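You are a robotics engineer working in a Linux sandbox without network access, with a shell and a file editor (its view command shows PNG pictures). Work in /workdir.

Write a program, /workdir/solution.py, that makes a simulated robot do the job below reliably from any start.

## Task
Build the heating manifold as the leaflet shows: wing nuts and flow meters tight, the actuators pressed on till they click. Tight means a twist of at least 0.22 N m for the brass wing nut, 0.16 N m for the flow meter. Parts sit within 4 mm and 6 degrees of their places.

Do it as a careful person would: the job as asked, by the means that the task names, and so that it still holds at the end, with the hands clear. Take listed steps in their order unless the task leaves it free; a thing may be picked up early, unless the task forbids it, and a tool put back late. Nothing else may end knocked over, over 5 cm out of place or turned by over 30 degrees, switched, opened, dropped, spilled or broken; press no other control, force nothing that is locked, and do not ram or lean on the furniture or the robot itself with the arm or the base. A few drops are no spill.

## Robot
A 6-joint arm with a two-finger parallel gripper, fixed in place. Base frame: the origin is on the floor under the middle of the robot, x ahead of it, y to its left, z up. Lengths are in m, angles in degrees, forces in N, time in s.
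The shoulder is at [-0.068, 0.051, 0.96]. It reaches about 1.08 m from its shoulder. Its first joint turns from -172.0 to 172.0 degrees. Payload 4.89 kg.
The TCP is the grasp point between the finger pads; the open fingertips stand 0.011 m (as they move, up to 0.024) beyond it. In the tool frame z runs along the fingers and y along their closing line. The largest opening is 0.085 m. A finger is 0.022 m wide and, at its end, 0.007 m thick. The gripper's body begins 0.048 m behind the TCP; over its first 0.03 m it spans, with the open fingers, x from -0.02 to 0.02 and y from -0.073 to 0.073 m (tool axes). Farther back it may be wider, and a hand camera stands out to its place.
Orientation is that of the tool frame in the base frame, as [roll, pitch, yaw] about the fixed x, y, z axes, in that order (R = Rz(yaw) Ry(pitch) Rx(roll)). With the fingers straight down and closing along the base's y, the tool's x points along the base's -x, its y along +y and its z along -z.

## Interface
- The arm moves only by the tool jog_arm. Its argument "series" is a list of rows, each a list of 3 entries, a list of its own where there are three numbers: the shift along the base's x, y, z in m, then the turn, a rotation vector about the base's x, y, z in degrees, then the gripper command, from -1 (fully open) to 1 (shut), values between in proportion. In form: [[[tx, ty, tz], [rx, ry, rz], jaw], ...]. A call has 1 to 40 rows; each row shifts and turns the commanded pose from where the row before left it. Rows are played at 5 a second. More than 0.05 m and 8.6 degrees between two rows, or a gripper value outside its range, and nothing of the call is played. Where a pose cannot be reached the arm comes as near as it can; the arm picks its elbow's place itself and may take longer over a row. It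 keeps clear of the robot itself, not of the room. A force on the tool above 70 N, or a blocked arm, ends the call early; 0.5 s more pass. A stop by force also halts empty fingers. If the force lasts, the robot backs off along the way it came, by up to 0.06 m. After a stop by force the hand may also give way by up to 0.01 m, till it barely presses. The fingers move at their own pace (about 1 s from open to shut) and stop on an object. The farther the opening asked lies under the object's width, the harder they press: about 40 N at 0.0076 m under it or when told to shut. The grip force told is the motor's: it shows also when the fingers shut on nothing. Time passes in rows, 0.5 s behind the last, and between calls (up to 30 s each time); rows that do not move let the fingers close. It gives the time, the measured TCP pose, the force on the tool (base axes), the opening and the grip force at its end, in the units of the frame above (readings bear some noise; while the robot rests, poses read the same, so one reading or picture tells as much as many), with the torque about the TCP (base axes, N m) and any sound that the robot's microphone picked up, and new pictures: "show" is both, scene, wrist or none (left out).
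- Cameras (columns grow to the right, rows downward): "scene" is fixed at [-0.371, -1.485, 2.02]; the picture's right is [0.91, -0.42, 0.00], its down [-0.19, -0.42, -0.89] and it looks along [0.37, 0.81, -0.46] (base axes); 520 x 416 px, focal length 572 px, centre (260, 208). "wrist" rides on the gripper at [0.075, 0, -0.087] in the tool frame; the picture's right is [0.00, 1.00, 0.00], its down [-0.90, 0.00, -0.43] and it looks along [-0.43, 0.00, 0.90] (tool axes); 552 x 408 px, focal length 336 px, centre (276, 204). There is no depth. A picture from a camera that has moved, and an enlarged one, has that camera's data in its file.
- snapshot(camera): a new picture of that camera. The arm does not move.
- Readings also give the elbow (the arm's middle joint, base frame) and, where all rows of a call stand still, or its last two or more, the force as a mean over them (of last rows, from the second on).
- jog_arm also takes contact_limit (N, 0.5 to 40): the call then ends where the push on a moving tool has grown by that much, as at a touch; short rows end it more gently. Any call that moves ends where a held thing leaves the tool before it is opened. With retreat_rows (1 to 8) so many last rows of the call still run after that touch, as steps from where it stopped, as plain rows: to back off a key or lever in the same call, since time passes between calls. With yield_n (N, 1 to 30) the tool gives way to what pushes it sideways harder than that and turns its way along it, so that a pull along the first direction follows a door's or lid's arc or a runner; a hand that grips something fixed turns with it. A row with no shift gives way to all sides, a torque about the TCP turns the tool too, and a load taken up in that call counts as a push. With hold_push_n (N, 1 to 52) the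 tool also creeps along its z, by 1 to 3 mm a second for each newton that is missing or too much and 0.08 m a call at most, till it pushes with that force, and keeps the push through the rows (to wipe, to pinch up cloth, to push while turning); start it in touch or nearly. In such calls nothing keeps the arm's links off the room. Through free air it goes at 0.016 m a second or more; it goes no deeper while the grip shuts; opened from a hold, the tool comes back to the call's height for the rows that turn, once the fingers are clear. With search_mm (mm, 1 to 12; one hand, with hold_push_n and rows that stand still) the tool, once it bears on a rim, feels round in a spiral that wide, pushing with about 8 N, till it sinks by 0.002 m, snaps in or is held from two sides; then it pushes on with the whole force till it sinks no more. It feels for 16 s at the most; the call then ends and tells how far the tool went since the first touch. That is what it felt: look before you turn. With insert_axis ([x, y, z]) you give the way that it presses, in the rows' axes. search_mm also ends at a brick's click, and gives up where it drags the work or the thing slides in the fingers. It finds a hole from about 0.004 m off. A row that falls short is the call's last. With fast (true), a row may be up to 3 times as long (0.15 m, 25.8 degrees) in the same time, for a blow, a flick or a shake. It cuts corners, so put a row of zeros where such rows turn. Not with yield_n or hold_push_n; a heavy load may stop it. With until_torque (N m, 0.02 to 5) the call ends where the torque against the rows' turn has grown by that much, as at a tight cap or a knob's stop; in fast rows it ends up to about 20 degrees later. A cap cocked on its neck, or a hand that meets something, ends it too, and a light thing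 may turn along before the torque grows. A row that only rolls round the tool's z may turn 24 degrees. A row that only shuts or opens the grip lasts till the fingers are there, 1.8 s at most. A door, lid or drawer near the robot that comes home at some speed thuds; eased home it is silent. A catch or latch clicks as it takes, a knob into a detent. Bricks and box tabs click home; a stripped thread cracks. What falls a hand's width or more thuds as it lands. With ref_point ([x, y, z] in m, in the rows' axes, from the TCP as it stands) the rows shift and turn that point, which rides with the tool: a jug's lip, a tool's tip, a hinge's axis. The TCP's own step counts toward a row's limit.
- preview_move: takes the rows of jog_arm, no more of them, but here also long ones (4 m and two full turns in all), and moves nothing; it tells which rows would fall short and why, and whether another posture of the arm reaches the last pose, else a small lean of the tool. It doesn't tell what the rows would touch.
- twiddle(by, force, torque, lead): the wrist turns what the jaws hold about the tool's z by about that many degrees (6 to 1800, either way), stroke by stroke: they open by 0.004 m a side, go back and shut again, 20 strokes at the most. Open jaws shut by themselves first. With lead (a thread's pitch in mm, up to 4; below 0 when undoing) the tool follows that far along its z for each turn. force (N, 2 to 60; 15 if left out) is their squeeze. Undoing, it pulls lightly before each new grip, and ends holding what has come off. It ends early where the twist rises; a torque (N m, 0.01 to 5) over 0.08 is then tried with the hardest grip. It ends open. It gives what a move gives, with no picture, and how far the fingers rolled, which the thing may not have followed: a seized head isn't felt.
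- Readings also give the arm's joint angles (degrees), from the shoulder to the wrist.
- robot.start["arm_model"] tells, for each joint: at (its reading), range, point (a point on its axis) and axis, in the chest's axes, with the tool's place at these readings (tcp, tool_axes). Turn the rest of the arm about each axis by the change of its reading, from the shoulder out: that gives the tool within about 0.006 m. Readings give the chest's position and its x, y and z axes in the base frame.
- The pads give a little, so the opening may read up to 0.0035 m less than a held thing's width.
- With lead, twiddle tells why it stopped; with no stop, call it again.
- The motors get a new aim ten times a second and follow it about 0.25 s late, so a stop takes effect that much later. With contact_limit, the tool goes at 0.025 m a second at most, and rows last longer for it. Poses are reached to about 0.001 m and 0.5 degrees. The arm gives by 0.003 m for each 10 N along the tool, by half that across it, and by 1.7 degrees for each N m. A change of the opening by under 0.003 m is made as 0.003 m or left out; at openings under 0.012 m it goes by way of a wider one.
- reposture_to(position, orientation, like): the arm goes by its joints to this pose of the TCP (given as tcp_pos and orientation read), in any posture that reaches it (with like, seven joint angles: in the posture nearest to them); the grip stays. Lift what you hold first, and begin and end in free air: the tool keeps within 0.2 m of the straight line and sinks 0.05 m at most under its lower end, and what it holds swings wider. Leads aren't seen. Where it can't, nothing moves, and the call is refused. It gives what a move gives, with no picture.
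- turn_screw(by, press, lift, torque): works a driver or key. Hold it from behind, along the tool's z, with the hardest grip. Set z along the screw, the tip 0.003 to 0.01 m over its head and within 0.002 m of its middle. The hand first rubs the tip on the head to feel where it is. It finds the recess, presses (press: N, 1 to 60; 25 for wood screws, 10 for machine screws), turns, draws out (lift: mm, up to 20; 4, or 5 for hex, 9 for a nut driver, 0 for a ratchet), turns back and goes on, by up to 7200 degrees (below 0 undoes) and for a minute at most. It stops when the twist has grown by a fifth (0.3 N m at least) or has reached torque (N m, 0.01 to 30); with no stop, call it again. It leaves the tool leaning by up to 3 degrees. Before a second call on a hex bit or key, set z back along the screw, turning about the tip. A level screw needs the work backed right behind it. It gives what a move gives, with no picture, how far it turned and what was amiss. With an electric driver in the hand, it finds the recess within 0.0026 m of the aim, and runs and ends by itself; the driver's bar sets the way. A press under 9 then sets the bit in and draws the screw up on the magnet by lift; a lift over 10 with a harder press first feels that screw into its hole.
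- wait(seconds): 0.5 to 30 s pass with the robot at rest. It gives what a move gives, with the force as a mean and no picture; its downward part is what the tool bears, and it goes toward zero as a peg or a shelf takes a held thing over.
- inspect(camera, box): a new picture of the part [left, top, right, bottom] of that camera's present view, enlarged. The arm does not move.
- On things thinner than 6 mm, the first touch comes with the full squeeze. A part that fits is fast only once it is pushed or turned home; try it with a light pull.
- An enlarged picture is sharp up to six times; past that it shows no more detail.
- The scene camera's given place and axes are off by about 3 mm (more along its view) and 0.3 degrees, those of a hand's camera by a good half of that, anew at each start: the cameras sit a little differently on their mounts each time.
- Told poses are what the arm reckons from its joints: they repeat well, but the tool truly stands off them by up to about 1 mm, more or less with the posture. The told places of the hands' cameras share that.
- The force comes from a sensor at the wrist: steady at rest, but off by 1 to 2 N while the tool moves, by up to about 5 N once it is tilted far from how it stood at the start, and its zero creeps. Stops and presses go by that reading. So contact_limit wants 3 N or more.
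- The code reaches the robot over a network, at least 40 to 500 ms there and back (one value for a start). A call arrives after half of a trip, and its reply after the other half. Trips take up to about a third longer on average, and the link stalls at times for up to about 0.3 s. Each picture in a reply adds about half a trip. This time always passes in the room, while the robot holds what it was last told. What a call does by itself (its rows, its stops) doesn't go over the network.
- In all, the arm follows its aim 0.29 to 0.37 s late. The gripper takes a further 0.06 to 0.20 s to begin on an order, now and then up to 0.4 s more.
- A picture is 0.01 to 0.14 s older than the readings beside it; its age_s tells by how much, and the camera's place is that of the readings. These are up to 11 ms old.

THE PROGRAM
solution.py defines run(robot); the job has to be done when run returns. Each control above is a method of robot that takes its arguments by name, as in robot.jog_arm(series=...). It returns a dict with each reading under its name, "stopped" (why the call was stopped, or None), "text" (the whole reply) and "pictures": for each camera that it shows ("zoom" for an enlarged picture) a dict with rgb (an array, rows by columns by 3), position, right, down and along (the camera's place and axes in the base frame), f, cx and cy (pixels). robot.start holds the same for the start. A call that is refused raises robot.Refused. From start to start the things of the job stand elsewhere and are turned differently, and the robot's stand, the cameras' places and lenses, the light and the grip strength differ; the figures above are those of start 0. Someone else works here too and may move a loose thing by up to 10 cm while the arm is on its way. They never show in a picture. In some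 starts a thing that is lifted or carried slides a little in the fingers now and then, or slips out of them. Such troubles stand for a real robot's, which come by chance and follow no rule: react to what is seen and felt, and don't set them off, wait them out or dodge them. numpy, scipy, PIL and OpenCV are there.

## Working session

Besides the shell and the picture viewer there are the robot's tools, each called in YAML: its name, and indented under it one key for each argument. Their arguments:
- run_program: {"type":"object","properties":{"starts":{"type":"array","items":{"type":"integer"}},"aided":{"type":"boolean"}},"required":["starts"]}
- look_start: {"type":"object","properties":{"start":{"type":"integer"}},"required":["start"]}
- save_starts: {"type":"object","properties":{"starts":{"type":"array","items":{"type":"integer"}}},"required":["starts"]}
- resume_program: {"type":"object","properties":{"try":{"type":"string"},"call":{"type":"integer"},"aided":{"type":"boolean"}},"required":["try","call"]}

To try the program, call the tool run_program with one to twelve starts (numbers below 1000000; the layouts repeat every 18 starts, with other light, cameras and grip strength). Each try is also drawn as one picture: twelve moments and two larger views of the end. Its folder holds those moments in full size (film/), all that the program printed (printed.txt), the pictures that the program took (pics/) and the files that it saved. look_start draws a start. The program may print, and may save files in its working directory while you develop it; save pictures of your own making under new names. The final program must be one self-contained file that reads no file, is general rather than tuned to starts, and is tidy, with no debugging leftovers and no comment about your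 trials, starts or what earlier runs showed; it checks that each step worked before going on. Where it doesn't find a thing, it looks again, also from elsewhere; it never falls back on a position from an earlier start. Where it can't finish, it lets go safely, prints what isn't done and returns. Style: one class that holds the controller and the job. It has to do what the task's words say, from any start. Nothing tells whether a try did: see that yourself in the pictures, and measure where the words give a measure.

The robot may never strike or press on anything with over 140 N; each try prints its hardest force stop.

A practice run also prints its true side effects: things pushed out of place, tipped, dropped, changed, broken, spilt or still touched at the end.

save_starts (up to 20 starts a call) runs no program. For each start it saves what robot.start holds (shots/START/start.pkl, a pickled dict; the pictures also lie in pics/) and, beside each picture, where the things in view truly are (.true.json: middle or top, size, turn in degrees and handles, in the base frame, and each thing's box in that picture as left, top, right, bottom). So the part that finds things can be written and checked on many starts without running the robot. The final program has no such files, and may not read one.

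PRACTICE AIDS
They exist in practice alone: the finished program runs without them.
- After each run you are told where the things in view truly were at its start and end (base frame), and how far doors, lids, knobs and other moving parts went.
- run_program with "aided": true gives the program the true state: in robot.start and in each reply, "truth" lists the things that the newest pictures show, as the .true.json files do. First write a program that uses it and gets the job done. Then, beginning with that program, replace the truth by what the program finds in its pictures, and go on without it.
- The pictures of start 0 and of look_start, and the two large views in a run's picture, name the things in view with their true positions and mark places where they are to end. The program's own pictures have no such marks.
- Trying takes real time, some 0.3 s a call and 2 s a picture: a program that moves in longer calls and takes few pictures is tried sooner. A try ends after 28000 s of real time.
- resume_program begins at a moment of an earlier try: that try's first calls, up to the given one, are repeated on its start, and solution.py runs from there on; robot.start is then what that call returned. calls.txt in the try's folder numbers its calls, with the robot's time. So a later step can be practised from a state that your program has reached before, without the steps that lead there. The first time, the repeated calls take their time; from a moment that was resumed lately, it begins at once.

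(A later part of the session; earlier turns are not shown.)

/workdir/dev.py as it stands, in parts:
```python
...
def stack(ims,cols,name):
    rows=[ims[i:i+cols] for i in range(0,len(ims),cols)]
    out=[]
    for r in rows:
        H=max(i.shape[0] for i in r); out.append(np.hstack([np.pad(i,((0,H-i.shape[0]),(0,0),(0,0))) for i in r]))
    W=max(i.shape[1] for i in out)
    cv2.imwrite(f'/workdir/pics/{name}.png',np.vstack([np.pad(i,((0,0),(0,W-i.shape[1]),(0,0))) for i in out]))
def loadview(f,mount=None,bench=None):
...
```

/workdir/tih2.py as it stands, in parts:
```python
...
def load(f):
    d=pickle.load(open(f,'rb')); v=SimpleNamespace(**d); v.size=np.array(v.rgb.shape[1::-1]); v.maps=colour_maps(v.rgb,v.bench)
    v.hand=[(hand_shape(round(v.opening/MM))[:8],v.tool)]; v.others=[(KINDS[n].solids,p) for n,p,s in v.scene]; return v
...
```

```bash
cd /workdir && cat src/c_vision.py src/d_search.py
```

```text
# --------------------------------------------------------------------- vision

WOOD_HUE = np.array([1.23, 1, 0.77])


def colour_maps(rgb, bench_colour):
    """How much each pixel looks like each material, judged against the bench top's colour."""
    image = cv2.GaussianBlur(rgb.astype(np.float32), (0, 0), 0.8)
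    logs = np.log(image / (bench_colour / bench_colour[1]).astype(np.float32) + 6)
    redness, blueness = logs[..., 0] - logs[..., 1], logs[..., 2] - logs[..., 1]
    light = logs[..., 1] - np.float32(np.log(bench_colour[1] + 6))
    red, blue = ramp(redness, 0.25, 0.85), ramp(blueness - redness, 0.55, 1.15)
    glint = ramp(light, 0.35, 0.7) * ramp(-blueness, -0.12, 0.02)
    brass = np.minimum(ramp(-blueness, 0.15, 0.65) + glint, 1) * (1 - red)
    neutral = ramp(blueness - redness, 0.08, 0.32) * (1 - blue) * (1 - glint)
    shade = ramp(-light, 0.2, 0.55) * (1 - brass) * (1 - red) * (1 - blue)
    pink = ramp(redness + np.minimum(blueness, 0) + 0.25 * ramp(light, 0.1, 0.6), 0.08, 0.4)
    wood = ramp(-blueness, 0.05, 0.3) * (1 - red)
    return {"red": red, "blue": blue, "pink": pink, "brass": brass, "wood": wood, "light": light, "dark": -light,
            "grey": neutral * ramp(light, 0.95, 0.65),
            "white": neutral * ramp(light, -0.1, 1.0),
            "black": np.minimum(neutral * ramp(light, 0.55, 0.15) + shade, 1),
            "glass": np.maximum(ramp(blueness - redness, 0.0, 0.2), pink),
            "no bench": np.max([red, blue, brass, wood, neutral, shade], axis=0)}


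def project(view, points):
    x, y, z = view.pose[:3, :3].T @ (np.reshape(points, (-1, 3)) - view.pose[:3, 3]).T
    scale = view.f / np.maximum(z, 1e-3)
    return np.stack([view.centre[0] + x * scale, view.centre[1] + y * scale], -1).reshape(*np.shape(points)[:-1], 2)


def rays_of(view, pixels):
    local = (np.atleast_2d(pixels) - view.centre) / view.f
    return unit(np.c_[local, np.ones(len(local))]) @ view.pose[:3, :3].T


def on_level(view, pixels, height):
    """Where the rays of the pixels meet a horizontal plane."""
    rays, eye = rays_of(view, pixels), view.pose[:3, 3]
    return eye + rays * (height - eye[2]) / np.minimum(rays[:, 2:], -0.05)


def in_picture(view, pixels, border=0):
    return np.all((pixels > border) & (pixels < view.size - border), axis=-1)


def sample(image, pixels):
    at = (pixels - 0.5).astype(np.float32)
    return cv2.remap(image, at[..., 0], at[..., 1], cv2.INTER_LINEAR, borderMode=cv2.BORDER_REPLICATE)


def outline(view, solids, where, others=(), count=300):
    """Visible points on the colour borders of a shape, with their outward picture normals."""
    eye = view.pose[:3, 3]
    shown = [s for s in solids if s.colour in view.maps and s.colour != "glass"]
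    edges = np.vstack([s.edges for s in shown])
    colours = np.concatenate([[s.colour] * len(s.edges) for s in shown])
    facing = np.einsum("eij,ej->ei", edges[:, 2:], apply(inverse(where), eye) - edges[:, 0]) > 0
    rim = facing[:, 0] != facing[:, 1]
    ends, outward = apply(where, edges[rim, :2]), edges[rim, 2:].sum(1) @ where[:3, :3].T
    pixels = np.clip(project(view, ends), -view.size, 2 * view.size)
    marks = np.r_[0, np.cumsum(np.linalg.norm(pixels[:, 1] - pixels[:, 0], axis=1) + 1e-6)]
    steps = np.arange(1.0, marks[-1], max(2.0, marks[-1] / count))
    k = np.searchsorted(marks, steps) - 1
    along = ends[k, 1] - ends[k, 0]
    points = ends[k, 0] + along * ((steps - marks[k]) / np.diff(marks)[k])[:, None]
    across = np.cross(along, points - eye)
    across *= np.sign(np.sum(across * outward[k], axis=1, keepdims=True) + 1e-15)
    normals, pixels = unit(across @ view.pose[:3, :2]), project(view, points)
    inside = colours[rim][k]
    scene = [(solids, where), *view.hand, *others]
    depth, colour = first_hit(eye, rays_of(view, np.vstack([pixels - normals, pixels + normals])), scene)
    (depth_in, depth_out), (colour_in, outside) = np.split(depth, 2), np.split(colour, 2)
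    keep = (colour_in == inside) & (outside != inside) & (outside != "hand") & in_picture(view, pixels, 3)
    keep &= np.minimum(depth_in, depth_out) > np.linalg.norm(points - eye, axis=1) - 6 * MM
    return points[keep], pixels[keep], normals[keep], inside[keep]


def find_edges(view, pixels, normals, colours, reach):
    """How far along its normal each point's material really ends, and how clearly."""
    step = max(0.5, reach / 16)
    gap = int(round(max(1.5, 2 * step) / step))
    half = int(reach / step) + 1
    offsets = np.arange(-half - gap, half + gap + 1) * step
    profile = np.zeros((len(pixels), len(offsets)))
    for colour in set(colours):
        these = colours == colour
        profile[these] = sample(view.maps[colour], pixels[these, None] + normals[these, None] * offsets[:, None])
    drop = profile[:, :-2 * gap] - profile[:, 2 * gap:]
    offsets = offsets[gap:-gap]
    best = np.argmax(np.minimum(drop, 1) * (1 - 0.5 * (offsets / reach) ** 2), axis=1)
    strength = drop[np.arange(len(best)), best]
    peak = np.maximum(drop - 0.5 * strength[:, None], 0) + 1e-9
    peak *= np.abs(np.arange(len(offsets)) - best[:, None]) <= 2 * gap
    return peak @ offsets / peak.sum(1), ramp(strength, 0.1, 0.4)


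def edge_equations(view, solids, where, others, reach):
    """The outline's misfits in pixels, their weights, and their slopes by a twist about the origin."""
    points, pixels, normals, colours = outline(view, solids, where, others)
    if not len(points):
        return np.zeros(0), np.zeros(0), np.zeros((0, 6))
    misfit, weight = find_edges(view, pixels, normals, colours, reach)
    local = apply(inverse(view.pose), points)
    push = np.c_[normals, -np.sum(normals * local[:, :2], axis=1) / local[:, 2]] * view.f / local[:, 2:]
    push = push @ view.pose[:3, :3].T
    return misfit, weight, np.c_[push, np.cross(points, push)]


def twists(where, slides, turns):
    """Columns of one-sigma twists: slides in mm along, and turns in degrees about, vectors at a pose."""
    columns = [np.r_[np.asarray(v) * MM, 0, 0, 0] for v in slides]
    columns += [np.r_[np.cross(where[:3, 3], np.radians(w)), np.radians(w)] for w in turns]
    return np.array(columns).T


def twisted(where, twist):
    shift = twist[:3] + np.cross(twist[3:], where[:3, 3])
    return pose(where[:3, 3] + shift, Rotation.from_rotvec(twist[3:]).as_matrix() @ where[:3, :3])


def pixels_per_mm(view, where):
    return view.f * MM / np.linalg.norm(where[:3, 3] - view.pose[:3, 3])


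def solve(misfit, weight, slopes, so_far, reach):
    """A robust least-squares step in units of the prior's sigmas."""
    step = np.zeros(slopes.shape[1])
    for scale in (reach, reach / 2, reach / 4):
        w = weight / (1 + ((misfit - slopes @ step) / np.maximum(scale, 0.5)) ** 2) ** 2
        w = w / np.maximum(reach / 2, 1.0) ** 2
        step = np.linalg.solve(slopes.T @ (w[:, None] * slopes) + np.eye(len(step)),
                               slopes.T @ (w * misfit) - so_far)
    return step


def fit(views, solids, where, slides, turns, others=(), reaches=(6, 4, 2, 1, 0.5), pivot=(0, 0, 0)):
    """Moves a shape onto its edges, searching so many mm at each round. Gives pose and support."""
    so_far = np.zeros(len(slides) + len(turns))
    for reach in reaches:
        free = twists(where @ pose(pivot), slides, turns)
        spans = [max(2.5, reach * pixels_per_mm(view, where)) for view in views]
        parts = [edge_equations(view, solids, where, others, span) for view, span in zip(views, spans)]
        misfit, weight, slopes = (np.concatenate(column) for column in zip(*parts))
        if len(misfit) < 12:
            return where, 0.0
        spans = np.repeat(spans, [len(part[0]) for part in parts])
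        step = solve(misfit, weight, slopes @ free, so_far, spans)
        so_far += step
        where = twisted(where, free @ step)
    left = np.abs(misfit - slopes @ free @ step)
    return where, float(np.sum(weight * (left < np.maximum(1.0, spans / 2))) / (len(left) + 25))



def silhouette(view, scene, grow=0):
    """The pixels that the (solids, pose) pairs cover."""
    mask = np.zeros(view.size[::-1], np.uint8)
    for solids, where in scene:
        for s in solids:
            points = apply(where, s.corners)
            points = points[apply(inverse(view.pose), points)[:, 2] > 5 * MM]
            if len(points) > 2:
                cv2.fillConvexPoly(mask, cv2.convexHull(project(view, points).clip(-9999, 9999).astype(np.int32)), 1)
    return cv2.dilate(mask, np.ones((2 * grow + 1,) * 2, np.uint8)) > 0


def inner_edges(s):
    """The ends of a solid's edges, drawn in a little from its outline."""
    half = np.ptp(s.corners, axis=0) / 2
    return s.centre + (s.edges[:, :2] - s.centre) * np.maximum(0.65, 1 - 3.5 * MM / half)


@functools.lru_cache(maxsize=None)
def colour_marks(name):
    """Points a little inside a thing's outline, for each of its telling colours."""
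    solids, random, marks = KINDS[name].solids, np.random.default_rng(0), {}
    for colour in sorted({s.colour for s in solids} & TELLING):
        edges = np.vstack([inner_edges(s) for s in solids if s.colour == colour])
        lengths = np.linalg.norm(edges[:, 1] - edges[:, 0], axis=1)
        picked = edges[random.choice(len(edges), 48, p=lengths / lengths.sum())]
        marks[colour] = picked[:, 0] + (picked[:, 1] - picked[:, 0]) * random.random((48, 1))
    return marks


@functools.lru_cache(maxsize=None)
def marks_of(name, rest):
    """Points that show a resting thing's colours and, last, points round it that show the bare bench.

    Each group also tells which of its points are in sight, by the camera's elevation and bearing.
    """
    kind = KINDS[name]
    groups = [(colour, apply(kind.rests[rest], points), (colour, "")) for colour, points in colour_marks(name).items()]
    ground = apply(kind.rests[rest], kind.corners)[:, :2]
    hull = ConvexHull(np.vstack([ground + toward(a)[:2] * 7 * MM for a in range(0, 360, 45)]))
    ring = hull.points[np.r_[hull.vertices, hull.vertices[0]]]
    run = np.r_[0, np.cumsum(np.linalg.norm(np.diff(ring, axis=0), axis=1))]
    steps = np.linspace(0, run[-1], 48, endpoint=False)
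    groups.append(("no bench", np.c_[np.interp(steps, run, ring[:, 0]), np.interp(steps, run, ring[:, 1]), 0 * steps], ("",)))
    eyes = [(toward(bearing) * np.cos(up) + Z * np.sin(up)) * 0.6
            for up in np.radians((35, 55, 75)) for bearing in range(0, 360, 20)]
    scene = [(kind.solids, kind.rests[rest])]
    return [(colour, points, np.reshape([np.isin(first_hit(eye, unit(points - eye), scene)[1], shows)
                                         for eye in eyes], (3, 18, -1))) for colour, points, shows in groups]


def colour_match(views, name, rest, places, level):
    """How well the pictures' colours agree with the thing at each (x, y, yaw) row of places."""
    groups = marks_of(name, rest)
    cos, sin = np.cos(places[:, 2:]), np.sin(places[:, 2:])
    x, y, z = np.vstack([points for _, points, _ in groups]).T
    world = np.stack([places[:, :1] + cos * x - sin * y, places[:, 1:2] + sin * x + cos * y, level + z + 0 * cos], -1)
    shown, visible, facing = np.zeros((3, len(groups), len(places)))
    for view in views:
        east, north = (view.pose[:2, 3] - places[:, :2]).T
        up = np.digitize(np.degrees(np.arctan2(view.pose[2, 3] - level, np.hypot(east, north))), (45, 65))
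        bearing = np.round(np.degrees(np.arctan2(north, east) - places[:, 2]) / 20).astype(int) % 18
        for k, pixels in enumerate(np.split(project(view, world), len(groups), axis=1)):
            colour, _, in_sight = groups[k]
            free = sample(view.free, pixels) * in_sight[up, bearing]
            shown[k] += (free * sample(view.maps[colour], pixels)).sum(1)
            visible[k] += free.sum(1)
            facing[k] += in_sight.mean(2)[up, bearing] / len(views)
    share, weight = shown / (visible + 12), np.minimum(facing[:-1], 0.6) + 1e-6
    return (share[:-1] * weight).sum(0) / weight.sum(0) - 0.6 * share[-1]


def rough_poses(views, name, rest, pixels, level):
    """Tries the thing in many ways on a patch of its key colour in the first view, and narrows down on the best."""
    kind, random = KINDS[name], np.random.default_rng(0)
    period = np.radians(kind.symmetry if kind.rests[rest][2, 2] > 0.9 else 360)
    marks = next(points for colour, points, _ in marks_of(name, rest) if colour == kind.key)
    marks, yaws = marks[random.integers(len(marks), size=1200)], random.uniform(0, period, 1200)
    spots = on_level(views[0], pixels[random.integers(len(pixels), size=1200)], level + marks[:, 2:])
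    places = np.c_[(spots - Rotation.from_rotvec(yaws[:, None] * Z).apply(marks))[:, :2], yaws]
    size = np.abs(kind.corners).max()
    spread = np.array([0.06 * size + 4 * MM] * 2 + [(0.06 + 6 * MM / size) * (period > 0)])
    for rivals in (14, 10, 7, 5, 4, 3):
        scores = colour_match(views, name, rest, places, level)
        if scores.max() < (0.1 if rivals > 10 else 0.2):
            return []
        best = []
        while len(best) < rivals and scores.max() > -1:
            best.append((scores.max(), places[np.argmax(scores)]))
            apart = places - best[-1][1]
            scores[(np.cos(apart[:, 2]) > 0.94) & (np.hypot(*apart.T[:2]) < max(0.15 * size, 15 * MM))] = -1
        places = np.array([place for _, place in best])
        places = np.vstack([places, np.repeat(places, 50, axis=0) + random.normal(size=(50 * len(best), 3)) * spread])
        spread = spread * 0.65
    return [(score, pose((x, y, level), spin(Z, np.degrees(yaw))) @ kind.rests[rest])
            for score, (x, y, yaw) in best if score > 0.8 * best[0][0]]


def middle_of(name, where):
    corners = KINDS[name].corners
    return apply(where, (corners.min(0) + corners.max(0)) / 2)


def best_views(views, spot):
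    """The views that have a spot in or near their picture, those with the most central one first."""
    offsets = [np.abs((project(view, spot) - view.centre) / view.size + (0, 0.1)).max() for view in views]
    return [views[k] for k in np.argsort(offsets) if offsets[k] < 0.7]


def sighting(view, name, where, others):
    """The share of a thing at that pose that would be in sight, and how well the picture shows its colours there."""
    eye, points = view.pose[:3, 3], apply(where, np.vstack(list(colour_marks(name).values())))
    rays, pixels = unit(points - eye), project(view, points)
    depth, colours = first_hit(eye, rays, [(KINDS[name].solids, where)])
    seen = in_picture(view, pixels, 8) & (depth <= first_hit(eye, rays, [*view.hand, *others])[0])
    shown = sample(view.maps[KINDS[name].key], pixels[None])[0][seen & (colours == KINDS[name].key)]
    return seen.mean(), (shown.sum() + 2) / (len(shown) + 2)


def is_down(name, where):
    """Whether a thing at that pose lies on the bench itself."""
    return where[2, 3] - grounded(name, where)[2, 3] < BENCH + 2.5 * MM


def fit_resting(views, name, where, others, reaches=(6, 4, 2, 1, 0.5)):
    """Fits a thing that keeps its height and tilt, in those views that have it in sight."""
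    corners = apply(where, KINDS[name].corners)
    views = [view for view in views if in_picture(view, project(view, corners)).any()]
    if not views:
        return where, 0.0
    others = [(solids, at) for solids, at in others if np.linalg.norm(at[:2, 3] - where[:2, 3]) < 0.35]
    starts = [where]
    if name == "nut" and abs(where[2, 2]) < 0.6 and is_down(name, where) and pixels_per_mm(views[0], where) > 1.4:
        ground = flat(apply(where, Z * 11 * MM)) + Z * BENCH
        starts = [pose(ground, spin(Z, heading(where[:3, 2]) + 90)) @ rest for rest in NUT_LIES]
        starts = [pose(flat(start[:3, 3]) + Z * BENCH) @ grounded(name, start) for start in starts]
    fits = [fit(views, KINDS[name].solids, start, (10 * X, 10 * Y), (15 * Z,), others, reaches) for start in starts]
    return max(fits, key=lambda found: found[1] + 0.03 * (found is fits[0]))


def identify(views, names, patch, pixels, known, level):
    """The (score, name, pose) that best explains a patch in the first view. Unusual ways of resting are tried last."""
    best = (0,)
    for rest in range(3):
        for name in (name for name in names if rest < len(KINDS[name].rests)):
            for match, where in rough_poses(views, name, rest, pixels, level):
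                where, support = fit_resting(views, name, where, known)
                if silhouette(views[0], [(KINDS[name].solids, where)], 1)[patch].any():
                    score = np.sqrt(support * match) * (0.9 if rest else 1)
                    best = max(best, (score, name, where), key=lambda option: option[0])
        if best[0] > CERTAIN or best[0] < 0.1:
            break
    return best


def pierces(name, where, solids, at):
    """Whether a thing at a pose would reach well into the solids that stand at another."""
    points = apply(inverse(at) @ where, inner_points(name))
    return any(np.any(np.all(points @ s.planes[:, :3].T + s.planes[:, 3] < 0, axis=1)) for s in solids)


def overlap(a, b):
    """Whether two (name, pose) pairs would take up the same room."""
    return any(pierces(*one, KINDS[other[0]].solids, other[1]) for one, other in ((a, b), (b, a)))


@functools.lru_cache(maxsize=None)
def inner_points(name):
    ends = np.vstack([(inner_edges(s) + s.centre) / 2 for s in KINDS[name].solids])
    return np.vstack([ends[:, 0], ends.mean(1), *(s.centre for s in KINDS[name].solids)])


def search(views, wanted, known, within, level=BENCH):
    """Explains patches of colour that no known thing accounts for, until the wanted names are surely found.

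    within tells which places to consider. Gives (score, name, pose) triples, best first.
    """
    def mask_out(scene):
        for view in views:
            view.free[silhouette(view, scene, 2)] = 0

    names, found = sorted(set(wanted)), []
    key = KINDS[names[0]].key
    for view in views:
        view.free = np.pad(~silhouette(view, view.hand, 2)[1:-1, 1:-1], 1).astype(np.float32)
    mask_out(known)
    for view in views:
        strong = cv2.medianBlur(view.maps[key] * view.free, 3) > 0.4
        tried = np.zeros_like(strong)
        while sorted(name for score, name, _ in found if score > CERTAIN) != sorted(wanted):
            tried |= silhouette(view, [(KINDS[n].solids, where) for score, n, where in found if score > SURE], 3)
            count, labels, stats, _ = cv2.connectedComponentsWithStats((strong & ~tried).astype(np.uint8))
            largest = 1 + np.argmax(stats[1:, cv2.CC_STAT_AREA]) if count > 1 else 0
            if not largest or stats[largest, cv2.CC_STAT_AREA] < (25 if key in ("brass", "red") else 90):
                break
            patch = labels == largest
            pixels = cv2.findContours(patch.astype(np.uint8), cv2.RETR_EXTERNAL, cv2.CHAIN_APPROX_NONE)[0][0][:, 0] + 0.5
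            spot = on_level(view, pixels.mean(0), level)[0]
            near = [view, *(v for v in best_views(views, spot) if v is not view)][:4]
            best = identify(near, names, patch, pixels, known, level) if within(spot) else (0,)
            rivals = [other for other in found if best[0] > LIKELY and overlap(best[1:], other[1:])]
            if best[0] > LIKELY and within(best[2][:3, 3]) and all(other[0] < best[0] for other in rivals):
                found = [best, *(other for other in found if not any(other is rival for rival in rivals))]
                if best[0] > CERTAIN:
                    known = [*known, (KINDS[best[1]].solids, best[2])]
                    mask_out(known[-1:])
                if best[0] > SURE:
                    continue
            tried |= patch
    return sorted(found, key=lambda option: -option[0])


def foresee(view, known):
    """Notes in a view how far off the known things are, and where their colours can't be taken for a part's."""
    def whole(values):
        return cv2.resize(np.float32(values).reshape(pixels.shape[:2]), view.size.tolist(), interpolation=cv2.INTER_NEAREST)

    pixels = np.stack(np.meshgrid(*(np.arange(1, size, 2) for size in view.size)), -1)
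    depth, colours = first_hit(view.pose[:3, 3], rays_of(view, pixels.reshape(-1, 2)), [*view.hand, *known])
    view.depth = whole(np.minimum(depth, 9))
    view.telling = {colour: cv2.erode(np.pad(whole(~np.isin(colours, ("hand", colour, *alike)))[1:-1, 1:-1], 1), np.ones((5, 5)))
                    for colour, alike in ALIKE.items()}


def votes(views, colour, points):
    """The share of the views in which each row of points shows a colour that the known things don't account for."""
    shown = visible = 0
    for view in views:
        pixels = project(view, points)
        seen = sample(view.telling[colour], pixels)
        seen *= np.linalg.norm(points - view.pose[:3, 3], axis=-1) < sample(view.depth, pixels) + 3 * MM
        shown, visible = shown + (seen * sample(view.maps[colour], pixels)).mean(1), visible + seen.mean(1)
    return shown / (visible + 0.5)


def stray_poses(views, name, heights, within):
    """Tries a thing in all manner of tilts and heights on patches of its key colour, and narrows down on the best."""
    kind, random = KINDS[name], np.random.default_rng(0)
    marks = {colour: points[:24] for colour, points in colour_marks(name).items() if colour in ALIKE}
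    seeds = []
    for view in views:
        pixels = np.argwhere(cv2.medianBlur(view.maps[kind.key] * view.telling[kind.key], 3) > 0.5)[:, ::-1] + 0.5
        if len(pixels) > 12:
            seeds.append(on_level(view, random.choice(pixels, 6000), BENCH + random.uniform(3, 130, (6000, 1)) * MM))
    seeds = np.vstack([np.zeros((0, 3)), *(some[within(some) & (votes(views, kind.key, some[:, None]) > 0.55)] for some in seeds)])
    if len(seeds) < 5:
        return []
    turns = Rotation.random(9000, random_state=0)
    middle, size = middle_of(name, UPRIGHT), np.abs(kind.corners).max()
    places = random.choice(seeds, 9000) - turns.apply(random.choice(marks[kind.key], 9000) - middle)
    spread = 1.0
    for rivals in (24, 18, 14, 10, 8, 6, 5):
        axes = turns.as_matrix()
        shares = {colour: votes(views, colour, places[:, None] + (points - middle) @ axes.transpose(0, 2, 1))
                  for colour, points in marks.items()}
        scores = (2 * shares[kind.key] + np.mean(list(shares.values()), axis=0)) / 3
        corners = places[:, None] + (kind.corners[::3] - middle) @ axes.transpose(0, 2, 1)
        levels = corners[..., 2] - BENCH
        gap = (levels - heights[tuple(cells_of(corners.reshape(-1, 3)).T)].reshape(levels.shape)).min(1)
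        scores -= 20 * (np.maximum(gap - 1 * MM, 0) + np.maximum(-levels.min(1), 0))
        best = []
        while len(best) < rivals and scores.max() > 0.15:
            k = np.argmax(scores)
            best.append((scores[k], k))
            alike = (axes[:, :, 2] @ axes[k, :, 2] > 0.85) & (np.abs(axes[:, :, 0] @ axes[k, :, 0]) >= 0.85 * (kind.symmetry > 0))
            scores[alike & (np.linalg.norm(places - places[k], axis=1) < 12 * MM)] = -1
        if not best:
            return []
        found = [(score, pose(places[k], axes[k]) @ pose(-middle)) for score, k in best]
        picks = np.repeat([k for _, k in best], 80)
        noise = random.normal(size=(2, len(picks), 3)) * spread * (np.arange(len(picks)) % 80 > 0)[:, None]
        places, turns = places[picks] + noise[0] * 4 * MM, Rotation.from_rotvec(noise[1] * min(0.35, 12 * MM / size)) * turns[picks]
        spread *= 0.7
    return found


def search_strays(views, name, known, within):
    """Looks for a thing that may lie in any way, also on or among others. Gives the best (score, pose)."""
    best = (0, None)
    for view in views:
        foresee(view, known)
    for match, where in stray_poses(views, name, relief(known)[2], within):
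        where, support = fit(views, KINDS[name].solids, where, 4 * np.eye(3), 12 * np.eye(3), known,
                             (5, 3, 2, 1.5, 1, 0.5), middle_of(name, UPRIGHT))
        if not any(pierces(name, where, *other) for other in known):
            best = max(best, (np.sqrt(support * match), where), key=lambda option: option[0])
    return best


CERTAIN, SURE, LIKELY = 0.65, 0.5, 0.25
TELLING = {"red", "blue", "pink", "glass", "brass", "white", "black", "wood", "grey"}
ALIKE = {"red": ("pink",), "pink": ("red",), "blue": (), "brass": ("wood",), "white": ("light", "paper"),
         "black": ("dark", "bore", "steel")}
```

```bash
cd /workdir; cat nts.py lg.py crop.py st.py drops.py; python3 nts.py 029_start13 0 70 '' 260 | tail -50
```

```text
# nt.py RUN a b [regex] : notes between calls a and b, with truth errors joined
import sys,re
run,a,b=sys.argv[1],int(sys.argv[2]),int(sys.argv[3]); pat=sys.argv[4] if len(sys.argv)>4 else ''
t=open(f'runs/{run}/notes.txt').read().replace('\n      truth-est',' T'); n=0
for l in t.split('\n'):
    m=re.search(r'(?:^| )(\d+) t\d+ ',l)
    if m: n=int(m.group(1))
    if a<=n<=b and re.search(pat,l):
        l=re.sub(r' t\d+ ',' ',l); l=re.sub(r'stopped in row \d+: ','',l); l=l.replace('; the commanded pose is now the measured one','').replace('it sank and bears again, or is held from two sides','sank'); l=re.sub(r'\[ +','[',re.sub(r'  +',' ',l))
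        l=re.sub(r'(p\d+\.\d/\d+ s\d+ ){2,}','.. ',l); print(l[:int(sys.argv[5]) if len(sys.argv)>5 else 200])
# lg.py RUN a b : compact call log
import sys,re
run,a,b=sys.argv[1],int(sys.argv[2]),int(sys.argv[3]); t=open(f'runs/{run}/log.txt').read().replace('\n    -> ',' => ')
for l in t.split('\n'):
    if l and a<=int(l.split()[0])<=b:
        n=l.split()[0]; arg,_,rep=l.partition(' => ')
        arg=re.sub(r"array|np\.float64|['(){}]| jog_arm|r: \[0\., 0\., 0\.\]","",arg); arg=re.sub(r'(\d\.\d)\d',r'\1',arg).replace(' ','').replace('contact_limit','cl').replace('insert_axis:[0,0,-1],','').replace(',r:[0.,0.,0.]','').replace('rows:','n')[len(n):]
        g=lambda k:(re.search(k+r': (\[[^\]]*\]|[-\d.]+)',rep) or [0,''])[1].replace(' ','')
        p=eval(g('tcp_pos')); ex=' '.join(x for x in rep.split(' | ') if re.match('heard|stopped|out of|search|felt|it ',x))
        print(n,arg,'=> t%s'%g('time'),'[%.1f %.1f %.1f]'%tuple(1e3*x for x in p),g('orientation'),'F'+g('contact_force'),'T'+g('torque'),'o%.1f'%(1e3*float(g('opening'))),re.sub('; the commanded.*','',ex)[:110])
# crop.py OUT half scale files... : crops overlays round their green outline
import cv2,numpy as np,sys
out,h,sc=sys.argv[1],int(sys.argv[2]),float(sys.argv[3]); ims=[]
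for f in sys.argv[4:]:
    im=cv2.imread('runs/'+f+'.png'); g=(im[:,:,1]==255)&(im[:,:,0]==0); ys,xs=np.nonzero(g); cx,cy=(int(xs.mean()),int(ys.mean())) if len(xs) else (276,204)
    im=cv2.copyMakeBorder(im,h,h,h,h,0); c=cv2.resize(im[cy:cy+2*h,cx:cx+2*h],None,fx=sc,fy=sc,interpolation=cv2.INTER_CUBIC)
    cv2.putText(c,f[-14:],(3,12),0,.4,(255,255,255)); ims.append(c)
n=min(len(ims),max(1,int(1500//ims[0].shape[1])))
while len(ims)%n: ims.append(ims[0]*0)
cv2.imwrite('pics/'+out+'.png',np.vstack([np.hstack(ims[i:i+n]) for i in range(0,len(ims),n)]))
from dev import *
exec(open('src/g_job.py').read())
def builder(run,n):
    b=ManifoldBuilder(SimpleNamespace(start={})); b.__dict__.update(pickle.load(open(f'runs/{run}/state{n:03d}.pkl','rb'))); b.note=lambda *a,**k:None; return b
# drops.py RUN.. : what followed each drop / slip
import sys,re,pickle,glob,numpy as np
NM={'bar clamp':'clamp','lock ring':'ring','brass wing nut':'nut','flow meter':'meter','valve actuator':'actuator','flow bar':'flow bar','return bar':'return bar'}
for run in sys.argv[1:]:
    t=open(f'runs/{run}/notes.txt').read(); ev=re.findall(r'(?:^| )(\d+) t\d+ (DROP .*|TROUBLE .*|GAVEUP .*|STRAY .*|plan .*|in .*)',t,re.M)
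    V={int(f.split('/v')[-1][:-4]):f for f in glob.glob(f'runs/{run}/v*.pkl')}; line=None
    for n,e in ev:
        n=int(n); slip='left the' in e
        if e.startswith('DROP') or slip:
            if line: print(line[:330])
            name=e.split()[1] if not slip else last
            def seen(ns):
                S=set()
                for k in ns:
                    d=pickle.load(open(V[k],'rb')); F=np.linalg.inv(d['scene'][0][1])
                    S|={(tuple(int(x) for x in (F@np.r_[q['centre'],1])[:3]*1e3),q.get('tilt',0)) for q in d['truth'] if NM.get(q['name'])==name}
                return S,d
            S,d=seen([k for k in sorted(V) if k>n][:7]); F=np.linalg.inv(d['scene'][0][1])
            b=pickle.load(open(V[max(k for k in V if k<=n)],'rb')); d0=pickle.load(open(V[min(k for k in V if k>n)],'rb'))
            old=[(F@p)[:3,3]*1e3 for m,p,s in d0['scene'] if m==name]
            new=[s for s in S if all(np.linalg.norm(np.array(s[0])[:2]-o[:2])>(40 if name in('meter','actuator') else 15) for o in old)]
            line='%s %d %s -> %s:'%(run[4:],n,('SLIP '+name) if slip else re.sub(r'\.\d|\. |  +',' ',e[5:]).replace('  ',' '),str(new[:1])[2:-2])
        elif line:
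            s=e.replace('TROUBLE ','!').replace('the ','').replace('fingers ','')
            s={'plan':lambda:s.split()[-3][0]+s.split()[-2],'STRAY':lambda:'S'+''.join(s.split()[-0:0])+re.search(r'0\.\d+',s)[0]}.get(s.split()[0],lambda:s[:22])()
            line+=' '+s+';'
            if e.startswith(('in ','GAVEUP')): print(re.sub(r'((?:[^;]+;){1,4}?)\1+',r'(\1)*',line)[:330]); line=None
        elif e.startswith(('TROUBLE','GAVEUP')): print('   ',run[4:],n,e[:70])
        if e.startswith('plan'): last=' '.join(e.split()[1:3]) if 'bar' in e else e.split()[3]
    if line: print(line[:330])
2 found frame 0.67 [458.8 567.1]
22 found return bar 0.77 [377.6 432.5]
22 found flow bar 0.66 [325.5 374.5]
22 found leaflet 0.62 [671.2 709.5]
stock return bar 0.89 1.0 | stock flow bar 0.79 0.9758429 | 30 found carton 0.40 [1055.8 419.4]
30 found holder 0.57 [248.5 801.1]
30 found actuator 0.73 [625.6 404. ]
30 found actuator 0.67 [756.9 367.4]
30 found actuator 0.62 [752.9 222.6]
30 found actuator 0.53 [815.1 457.1]
30 found actuator 0.25 [1019.4 400.7]
34 found actuator 0.65 [815.7 457.2]
34 found ring 0.81 [85. 672.5]
34 found ring 0.81 [349.1 912.9]
34 found ring 0.80 [161.1 689.1]
34 found ring 0.73 [-7.9 791.2]
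34 found meter 0.68 [351.1 797.1]
34 found nut 0.68 [704.9 117.1]
34 found meter 0.64 [132.5 629.3]
34 found meter 0.62 [418.4 870.3]
34 found nut 0.62 [850.9 302.2]
34 found meter 0.60 [294.9 835.3]
34 found clamp 0.91 [638.9 294.1]
34 found clamp 0.87 [607.3 206. ]
34 found clamp 0.48 [76.9 1072. ]
34 found clamp 0.44 [272.1 510.1]
34 found clamp 0.41 [55.6 547.4]
34 found clamp 0.39 [239.4 469.9]
34 found clamp 0.36 [222.1 382.3]
34 found clamp 0.36 [344.4 260. ]
34 found clamp 0.35 [523.5 877.9]
34 found clamp 0.31 [-221.3 697.3]
34 plan flow bar 0 flow bar final 0 0.00
36 hover flow bar 0.63 0.39 0.9530624 [-1.4 0.8 0. ] -0.02 T flow bar [0.7 -0.6 -0.2]
38 taken flow bar 0.33 [-0.4 -0.4 -0. ] T flow bar [0.6 -0.7 -0.2]
42 inhand flow bar 0.35 [8.7 0.1 10.2] T flow bar [0.2 0.9 -14.1]
42 base 0.66 [0.3 -0.2 0. ] -0.00 T frame [0.5 -0.2 -0.2]
0.4,0.2:-0.3 45 in flow bar
48 true_up flow bar 0.48 [-0.5 -0.4 0. ] T flow bar [-0.4 0.7 -1.1]
48 plan return bar 0 return bar final 0 0.00
50 hover return bar 0.04 0.18 0.15384616 [-4.6 2.1 0. ] -2.83 T return bar [35.5 30.4 -16.2]
51 TROUBLE the fingers met something by the return bar
54 base 0.67 [-0.2 0.5 -0. ] -0.02 T frame [0.2 0. -0.2]
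stock actuator 0.68 0.9753425 | 66 stray? return bar 0.43594742 [372.1 733.6 819.6]
```

```bash
cd /workdir && cat hooks.py; python3 lg.py 029_start13 22 56
```

```text
import pickle,base64,time
np.set_printoptions(precision=2,suppress=True,linewidth=170)
NAMES={'manifold frame':'frame','flow bar':'flow bar','return bar':'return bar','bar clamp':'clamp','lock ring':'ring','brass wing nut':'nut','flow meter':'meter','valve actuator':'actuator'}
class Spy:
    def __init__(s,r): s.r=r; s.n=0; s.start=r.start; s.Refused=r.Refused; s.log=open('log.txt','w')
    def __getattr__(s,k):
        f=getattr(s.r,k)
        def g(**a):
            s.n+=1; out=f(**a)
            rows=a.get('series'); b={k:v for k,v in a.items() if k!='series'}
            if rows: b['rows']=len(rows); b['d']=np.sum([r[0] for r in rows],0)*1e3; b['r']=np.sum([r[1] for r in rows],0); b['jaw']=round(rows[-1][2],2)
            s.log.write(f"{s.n} {k} {b}\n    -> "+' | '.join(l for l in out['text'].split('\n') if not l.startswith(('chest','elbow')))+'\n'); s.log.flush()
            return out
        return g
def dump_view(v,name):
    cv2.imwrite(name+'.png',v.rgb[:,:,::-1])
    pickle.dump(dict(tool=v.tool,pose=v.pose,f=v.f,centre=v.centre,rgb=v.rgb,opening=v.opening,bench=v.bench),open(name+'.pkl','wb'))
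def overlay(v,items,name,others=()):
    im=(255*(v.rgb[:,:,::-1]/255.)**.8).astype(np.uint8)
    for solids,where in items:
        if any(s.colour in v.maps for s in solids):
            for p in outline(v,solids,where,others,count=700)[1]: im[min(int(p[1]),im.shape[0]-1),min(int(p[0]),im.shape[1]-1)]=(0,255,0)
    cv2.imwrite(name+'.png',im[::-1,::-1])
class Dev(ManifoldBuilder):
    def __init__(s,robot):
        super().__init__(Spy(robot)); s.out=open('notes.txt','w')
        if 'STATE' in globals():
            s.__dict__.update(pickle.loads(base64.b64decode(STATE))); s.reading=robot.start; s.robot.n=s.calls
    def view_of(s,picture,*a,**k):
        v=super().view_of(picture,*a,**k); v.opening=s.reading['opening']; v.bench=s.bench_colour; v.n=s.robot.n
        pickle.dump(dict(tool=v.tool,pose=v.pose,f=v.f,centre=v.centre,rgb=v.rgb,opening=v.opening,bench=v.bench,scene=[(t.name,t.pose,t.seat) for t in s.things if t is not s.held],truth=s.reading.get('truth'),held=s.held and (s.held.name,s.inside,s.grip,s.downward,s.sighted)),open('v%03d.pkl'%s.robot.n,'wb')); return v
    def checkpoint(s):
        s.calls=s.robot.n
        pickle.dump({k:v for k,v in s.__dict__.items() if k not in('robot','reading','out','rng')},open('state%03d.pkl'%s.robot.n,'wb'))
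    def note(s,*a,view=None,things=(),solids=None,end='\n'):
        f=lambda x:'%.2f'%x if isinstance(x,float) else np.array2string(x,precision=1,suppress_small=True) if isinstance(x,np.ndarray) else str(x)
        line=('%d t%d '%(s.robot.n,s.reading['time']) if end=='\n' else '')+' '.join(map(f,a)); s.out.write(line+end); s.out.flush()
        if a[0] in ('GAVEUP',): print(line[:90])
        if view is not None and s.reading.get('truth'):
            items=things or [('frame',s.frame.pose)]
            if things and s.held: items=[(s.held.name,view.tool@s.inside)]
            for n,w in items:
                c=apply(w,KINDS[n].corners); c=(c.min(0)+c.max(0))/2 if 'bar' not in n else None
                c=middle_of(n,w)
                d=[np.array(q['centre'])-c for q in s.reading['truth'] if NAMES.get(q['name'])==n]
                if d: s.out.write('      truth-est %s %s\n'%(n,(min(d,key=np.linalg.norm)*1e3).round(1)))
        if view is not None: overlay(view,solids or [(KINDS[n].solids,w) for n,w in things],('b%03d' if solids else 'o%03d')%view.n)
22 show:wrist,n1,d:[0.,0.,0.],jaw:-1.0 => t37.0 [138.7 839.9 1111.6] [-179.7,6.4,-132.9] F[0.5,0.1,-0.1] T[-0.01,0.06,0.02] o85.2 
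23 n14,d:[380.3,-329.3,-134.3],r:[-8.0,2.1,90.0],jaw:-1.0 => t44.6 [519.5 510.3 976.9] [179.6,0.7,-42.6] F[0.2,1.1,0.0] T[-0.16,0.03,0.01] o85.2 
24 show:wrist,n1,d:[0.,0.,0.],jaw:-1.0 => t45.5 [519.4 510.4 977.0] [179.6,0.6,-42.6] F[0.2,0.8,0.1] T[-0.13,0.04,0.01] o85.2 
25 n13,d:[-158.3,-50.3,-31.5],r:[20.5,-2.6,-88.8],jaw:-1.0 => t49.1 [361.2 459.4 945.6] [179.9,16.6,-132.9] F[-0.1,0.2,0.0] T[-0.04,-0.03,0.01] o85.2 
26 show:wrist,n1,d:[0.,0.,0.],jaw:-1.0 => t50.0 [361.3 459.4 945.5] [179.9,16.6,-132.8] F[0.0,0.3,-0.1] T[-0.05,-0.01,0.01] o85.2 
27 n6,d:[94.2,103.2,45.4],r:[-25.0,23.1,0.2],jaw:-1.0 => t52.1 [455.2 563.1 991.3] [180.0,-17.4,-132.7] F[0.5,0.3,-1.1] T[-0.09,0.11,0.0] o85.2 
28 show:wrist,n1,d:[0.,0.,0.],jaw:-1.0 => t53.0 [455.2 562.9 991.4] [180.0,-17.4,-132.7] F[0.4,0.1,-0.9] T[-0.05,0.1,0.0] o85.2 
29 n13,d:[-56.7,58.7,-14.1],r:[3.9,-22.7,-88.4],jaw:-1.0 => t56.5 [398.0 622.0 976.8] [180.0,0.6,137.5] F[0.9,0.0,0.0] T[0.01,0.13,0.02] o85.2 
30 show:wrist,n1,d:[0.,0.,0.],jaw:-1.0 => t57.5 [398.1 621.9 976.9] [180.0,0.6,137.5] F[0.8,-0.1,0.0] T[0.01,0.12,0.02] o85.2 
31 n10,d:[340.3,-188.7,42.5],r:[0.7,4.8,59.7],jaw:-1.0 => t65.9 [738.9 433.1 1019.1] [-179.9,-3.5,-162.4] F[-0.2,1.0,-0.2] T[-0.16,-0.02,0.03] o85.2 
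32 show:wrist,n1,d:[0.,0.,0.],jaw:-1.0 => t66.8 [738.8 433.2 1019.2] [-179.8,-3.5,-162.5] F[-0.3,1.3,-0.4] T[-0.19,-0.04,0.03] o85.2 
33 n9,d:[58.6,-54.4,0.2],r:[-0.0,-0.1,59.8],jaw:-1.0 => t69.5 [797.4 378.1 1020.3] [-180.0,-3.5,-102.8] F[0.0,0.9,0.0] T[-0.13,0.01,0.02] o85.2 
34 show:wrist,n1,d:[0.,0.,0.],jaw:-1.0 => t70.5 [797.3 378.2 1020.3] [180.0,-3.5,-102.9] F[-0.3,0.7,0.0] T[-0.11,-0.03,0.02] o85.2 
35 n16,d:[-469.9,-8.8,-171.3],r:[3.6,1.0,60.7],jaw:-0.1 => t84.5 [327.2 369.6 848.6] [179.9,0.1,-41.9] F[0.7,0.5,0.1] T[-0.07,0.1,0.02] o47.3 
36 show:wrist,n1,d:[0.,0.,0.],jaw:-0.1 => t85.5 [327.5 369.7 848.5] [179.8,0.1,-42.0] F[0.9,0.5,0.2] T[-0.06,0.13,0.02] o47.3 
37 cl:6,n2,d:[-1.5,0.5,-59.5],r:[0.0,-0.2,-0.1],jaw:-0.1 => t88.7 [326.1 370.5 789.4] [-179.7,-0.3,-42.0] F[0.3,0.4,0.3] T[-0.06,0.04,0.02] o47.3 
38 show:wrist,n1,d:[0.,0.,0.],jaw:1.0 => t90.2 [326.0 370.4 789.5] [-179.7,-0.3,-42.0] F[-0.1,0.5,0.8] T[-0.11,-0.08,-0.07] o36.0 
39 cl:15,n1,d:[0.,0.,4.],jaw:1.0 => t91.3 [325.7 370.2 791.3] [-179.7,-0.3,-42.0] F[0.6,0.4,-6.1] T[-0.06,0.07,0.01] o36.0 
40 cl:15,n2,d:[-0.1,-0.1,31.],jaw:1.0 => t93.3 [325.6 369.6 824.3] [-179.7,-0.3,-42.0] F[0.2,0.4,-7.1] T[-0.07,0.02,0.01] o36.0 
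41 n30,d:[109.3,153.7,77.8],r:[0.5,1.0,-180.6],jaw:1.0 => t100.1 [435.3 523.8 902.2] [-180.0,-0.2,137.4] F[0.3,-0.1,-6.7] T[0.03,0.04,0.02] o36.0 
42 show:wrist,n1,d:[0.,0.,0.],jaw:1.0 => t101.1 [435.3 523.9 902.1] [-180.0,-0.2,136.9] F[0.2,0.0,-6.8] T[0.01,0.03,0.0] o36.0 
43 cl:6,n4,d:[0.0,-1.0,-61.2],r:[0.0,0.0,0.4],jaw:1.0 => t104.4 [434.8 522.8 841.0] [180.0,-0.2,137.4] F[0.7,-0.2,-6.1] T[0.03,0.09,0.03] o36.0 
44 cl:8,n9,d:[0.5,0.0,-29.1],r:[0.0,0.0,-0.0],jaw:1.0 => t107.1 [436.0 523.0 817.4] [-179.9,-0.6,137.3] F[0.1,-0.1,-5.1] T[-0.01,0.01,0.01] o36.0 stopped in row 9: the force on the tool changed by as much as was asked
45 hold_push_n:1,n3,d:[0.,0.,0.],jaw:1.0 => t108.4 [436.0 523.0 817.4] [-179.9,-0.6,137.3] F[-0.1,-0.3,-6.1] T[0.03,0.02,0.0] o36.0 
46 n1,d:[0.,0.,0.],jaw:-0.1 => t109.5 [436.1 523.1 817.5] [-179.9,-0.6,137.3] F[0.4,0.1,0.1] T[-0.02,0.05,0.03] o47.5 
47 n3,d:[0.0,0.0,60.],jaw:-0.1 => t110.9 [435.6 522.5 877.0] [-179.9,-0.6,137.3] F[-0.1,0.3,-0.7] T[-0.06,-0.02,0.01] o47.5 
48 show:wrist,n1,d:[0.,0.,0.],jaw:-0.1 => t111.8 [435.7 522.6 876.9] [-179.9,-0.6,137.3] F[0.0,0.4,-0.8] T[-0.07,-0.01,0.01] o47.5 
49 n24,d:[-56.4,-95.0,-27.9],r:[0.4,-1.0,180.4],jaw:-0.1 => t117.5 [379.6 427.5 848.8] [179.8,0.2,-42.1] F[0.4,0.4,-0.2] T[-0.07,0.05,0.02] o47.5 
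50 show:wrist,n1,d:[0.,0.,0.],jaw:-0.1 => t118.5 [379.6 427.5 848.8] [179.8,0.2,-42.1] F[0.6,0.6,-0.2] T[-0.1,0.09,0.02] o47.5 
51 cl:6,n2,d:[-0.3,0.0,-59.8],r:[0.0,-0.2,-0.1],jaw:-0.1 => t121.7 [379.7 427.3 797.2] [179.8,0.3,-42.1] F[-0.8,-0.7,1.5] T[0.0,-0.03,0.02] o47.5 stopped in row 2: the force on the tool changed by as much as was asked
52 n3,d:[0.1,0.1,60.],jaw:-0.1 => t123.0 [379.4 427.3 857.4] [179.8,0.2,-42.1] F[0.3,-0.1,-0.6] T[0.0,0.03,0.0] o47.5 
53 n13,d:[37.7,93.6,218.9],r:[-13.6,0.8,-90.],jaw:-1.0 => t126.5 [416.8 521.0 1076.2] [-179.6,-10.5,-132.8] F[0.5,0.0,-1.1] T[-0.02,0.1,0.0] o85.2 
54 show:wrist,n1,d:[0.,0.,0.],jaw:-1.0 => t127.4 [416.9 521.0 1076.0] [-179.7,-10.5,-132.7] F[0.5,0.1,-0.7] T[-0.02,0.08,0.0] o85.2 
55 n6,d:[-114.1,-117.6,-56.5],r:[4.1,-5.9,-29.9],jaw:-1.0 => t129.6 [302.6 403.4 1019.6] [179.9,-3.7,-162.7] F[0.8,0.5,-0.4] T[-0.07,0.12,0.02] o85.2 
56 show:wrist,n1,d:[0.,0.,0.],jaw:-1.0 => t130.5 [302.7 403.5 1019.7] [179.9,-3.7,-162.7] F[0.6,0.6,-0.1] T[-0.08,0.08,0.02] o85.2 
```

```bash
cd /workdir && ls runs/029_start13 | tr '\n' ' '; ls runs/029_start13/film runs/029_start13/pics | head -40; tail -5 runs/029_start13/printed.txt; cat > /tmp/vv.py <<'E'
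# vv.py OUT cols scale RUN n.. : raw views (turned upright)
import sys,pickle,cv2,numpy as np
out,cols,sc,run=sys.argv[1],int(sys.argv[2]),float(sys.argv[3]),sys.argv[4]; ims=[]
for n in sys.argv[5:]:
    r=run
    if '/' in n: r,n=n.split('/')
    d=pickle.load(open(f'/workdir/runs/{r}/v{int(n):03d}.pkl','rb')); im=np.ascontiguousarray(d['rgb'][::-1,::-1,::-1]); im=cv2.resize(im,None,fx=sc,fy=sc,interpolation=cv2.INTER_AREA)
    cv2.putText(im,f'{r[4:]} {n}',(3,14),0,.45,(0,255,0)); ims.append(im)
while len(ims)%cols: ims.append(ims[0]*0)
cv2.imwrite('/workdir/pics/'+out+'.png',np.vstack([np.hstack(ims[i:i+cols]) for i in range(0,len(ims),cols)]))
E
cp /tmp/vv.py vv.py; python3 vv.py a 3 0.9 029_start13 26 36 42 50 56 58
```

```text
b042.png b054.png b153.png b260.png calls.txt film film.png log.txt notes.txt o036.png o038.png o042.png o048.png o050.png pics printed.txt solution.py state034.pkl state048.pkl state051.pkl state150.pkl state257.pkl state364.pkl v002.pkl v004.pkl v006.pkl v008.pkl v010.pkl v012.pkl v014.pkl v016.pkl v018.pkl v020.pkl v022.pkl v024.pkl v026.pkl v028.pkl v030.pkl v032.pkl v034.pkl v036.pkl v038.pkl v042.pkl v048.pkl v050.pkl v054.pkl v056.pkl v058.pkl v060.pkl v062.pkl v064.pkl v066.pkl v068.pkl v070.pkl v072.pkl v074.pkl v076.pkl v078.pkl v080.pkl v082.pkl v084.pkl v086.pkl v088.pkl v090.pkl v092.pkl v094.pkl v096.pkl v098.pkl v100.pkl v102.pkl v104.pkl v106.pkl v108.pkl v110.pkl v112.pkl v114.pkl v116.pkl v118.pkl v120.pkl v122.pkl v124.pkl v126.pkl v128.pkl v130.pkl v132.pkl v134.pkl v136.pkl v138.pkl v140.pkl v142.pkl v144.pkl v146.pkl v148.pkl v150.pkl v153.pkl v155.pkl v157.pkl v159.pkl v161.pkl v163.pkl v165.pkl v167.pkl v169.pkl v171.pkl v173.pkl v175.pkl v177.pkl v179.pkl v181.pkl v183.pkl v185.pkl v187.pkl v189.pkl v191.pkl v193.pkl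 v195.pkl v197.pkl v199.pkl v201.pkl v203.pkl v205.pkl v207.pkl v209.pkl v211.pkl v213.pkl v215.pkl v217.pkl v219.pkl v221.pkl v223.pkl v225.pkl v227.pkl v229.pkl v231.pkl v233.pkl v235.pkl v237.pkl v239.pkl v241.pkl v243.pkl v245.pkl v247.pkl v249.pkl v251.pkl v253.pkl v255.pkl v257.pkl v260.pkl v262.pkl v264.pkl v266.pkl v268.pkl v270.pkl v272.pkl v274.pkl v276.pkl v278.pkl v280.pkl v282.pkl v284.pkl v286.pkl v288.pkl v290.pkl v292.pkl v294.pkl v296.pkl v298.pkl v300.pkl v302.pkl v304.pkl v306.pkl v308.pkl v310.pkl v312.pkl v314.pkl v316.pkl v318.pkl v320.pkl v322.pkl v324.pkl v326.pkl v328.pkl v330.pkl v332.pkl v334.pkl v336.pkl v338.pkl v340.pkl v342.pkl v344.pkl v346.pkl v348.pkl v350.pkl v352.pkl v354.pkl v356.pkl v358.pkl v360.pkl v362.pkl v364.pkl runs/029_start13/film:
00_0s.png
01_27s.png
02_57s.png
03_107s.png
04_142s.png
05_188s.png
06_236s.png
07_295s.png
08_368s.png
09_490s.png
10_611s.png
11_716s.png

runs/029_start13/pics:
000_scene.json
000_scene.png
000_wrist.json
000_wrist.png
002_wrist.json
002_wrist.png
005_wrist.json
005_wrist.png
007_wrist.json
007_wrist.png
010_wrist.json
010_wrist.png
012_wrist.json
012_wrist.png
015_wrist.json
015_wrist.png
017_wrist.json
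017_wrist.png
020_wrist.json
020_wrist.png
022_wrist.json
022_wrist.png
025_wrist.json
025_wrist.png
027_wrist.json
364 t715 GAVEUP return bar no return bar can be taken
EXC Trouble('no return bar can be taken')
```

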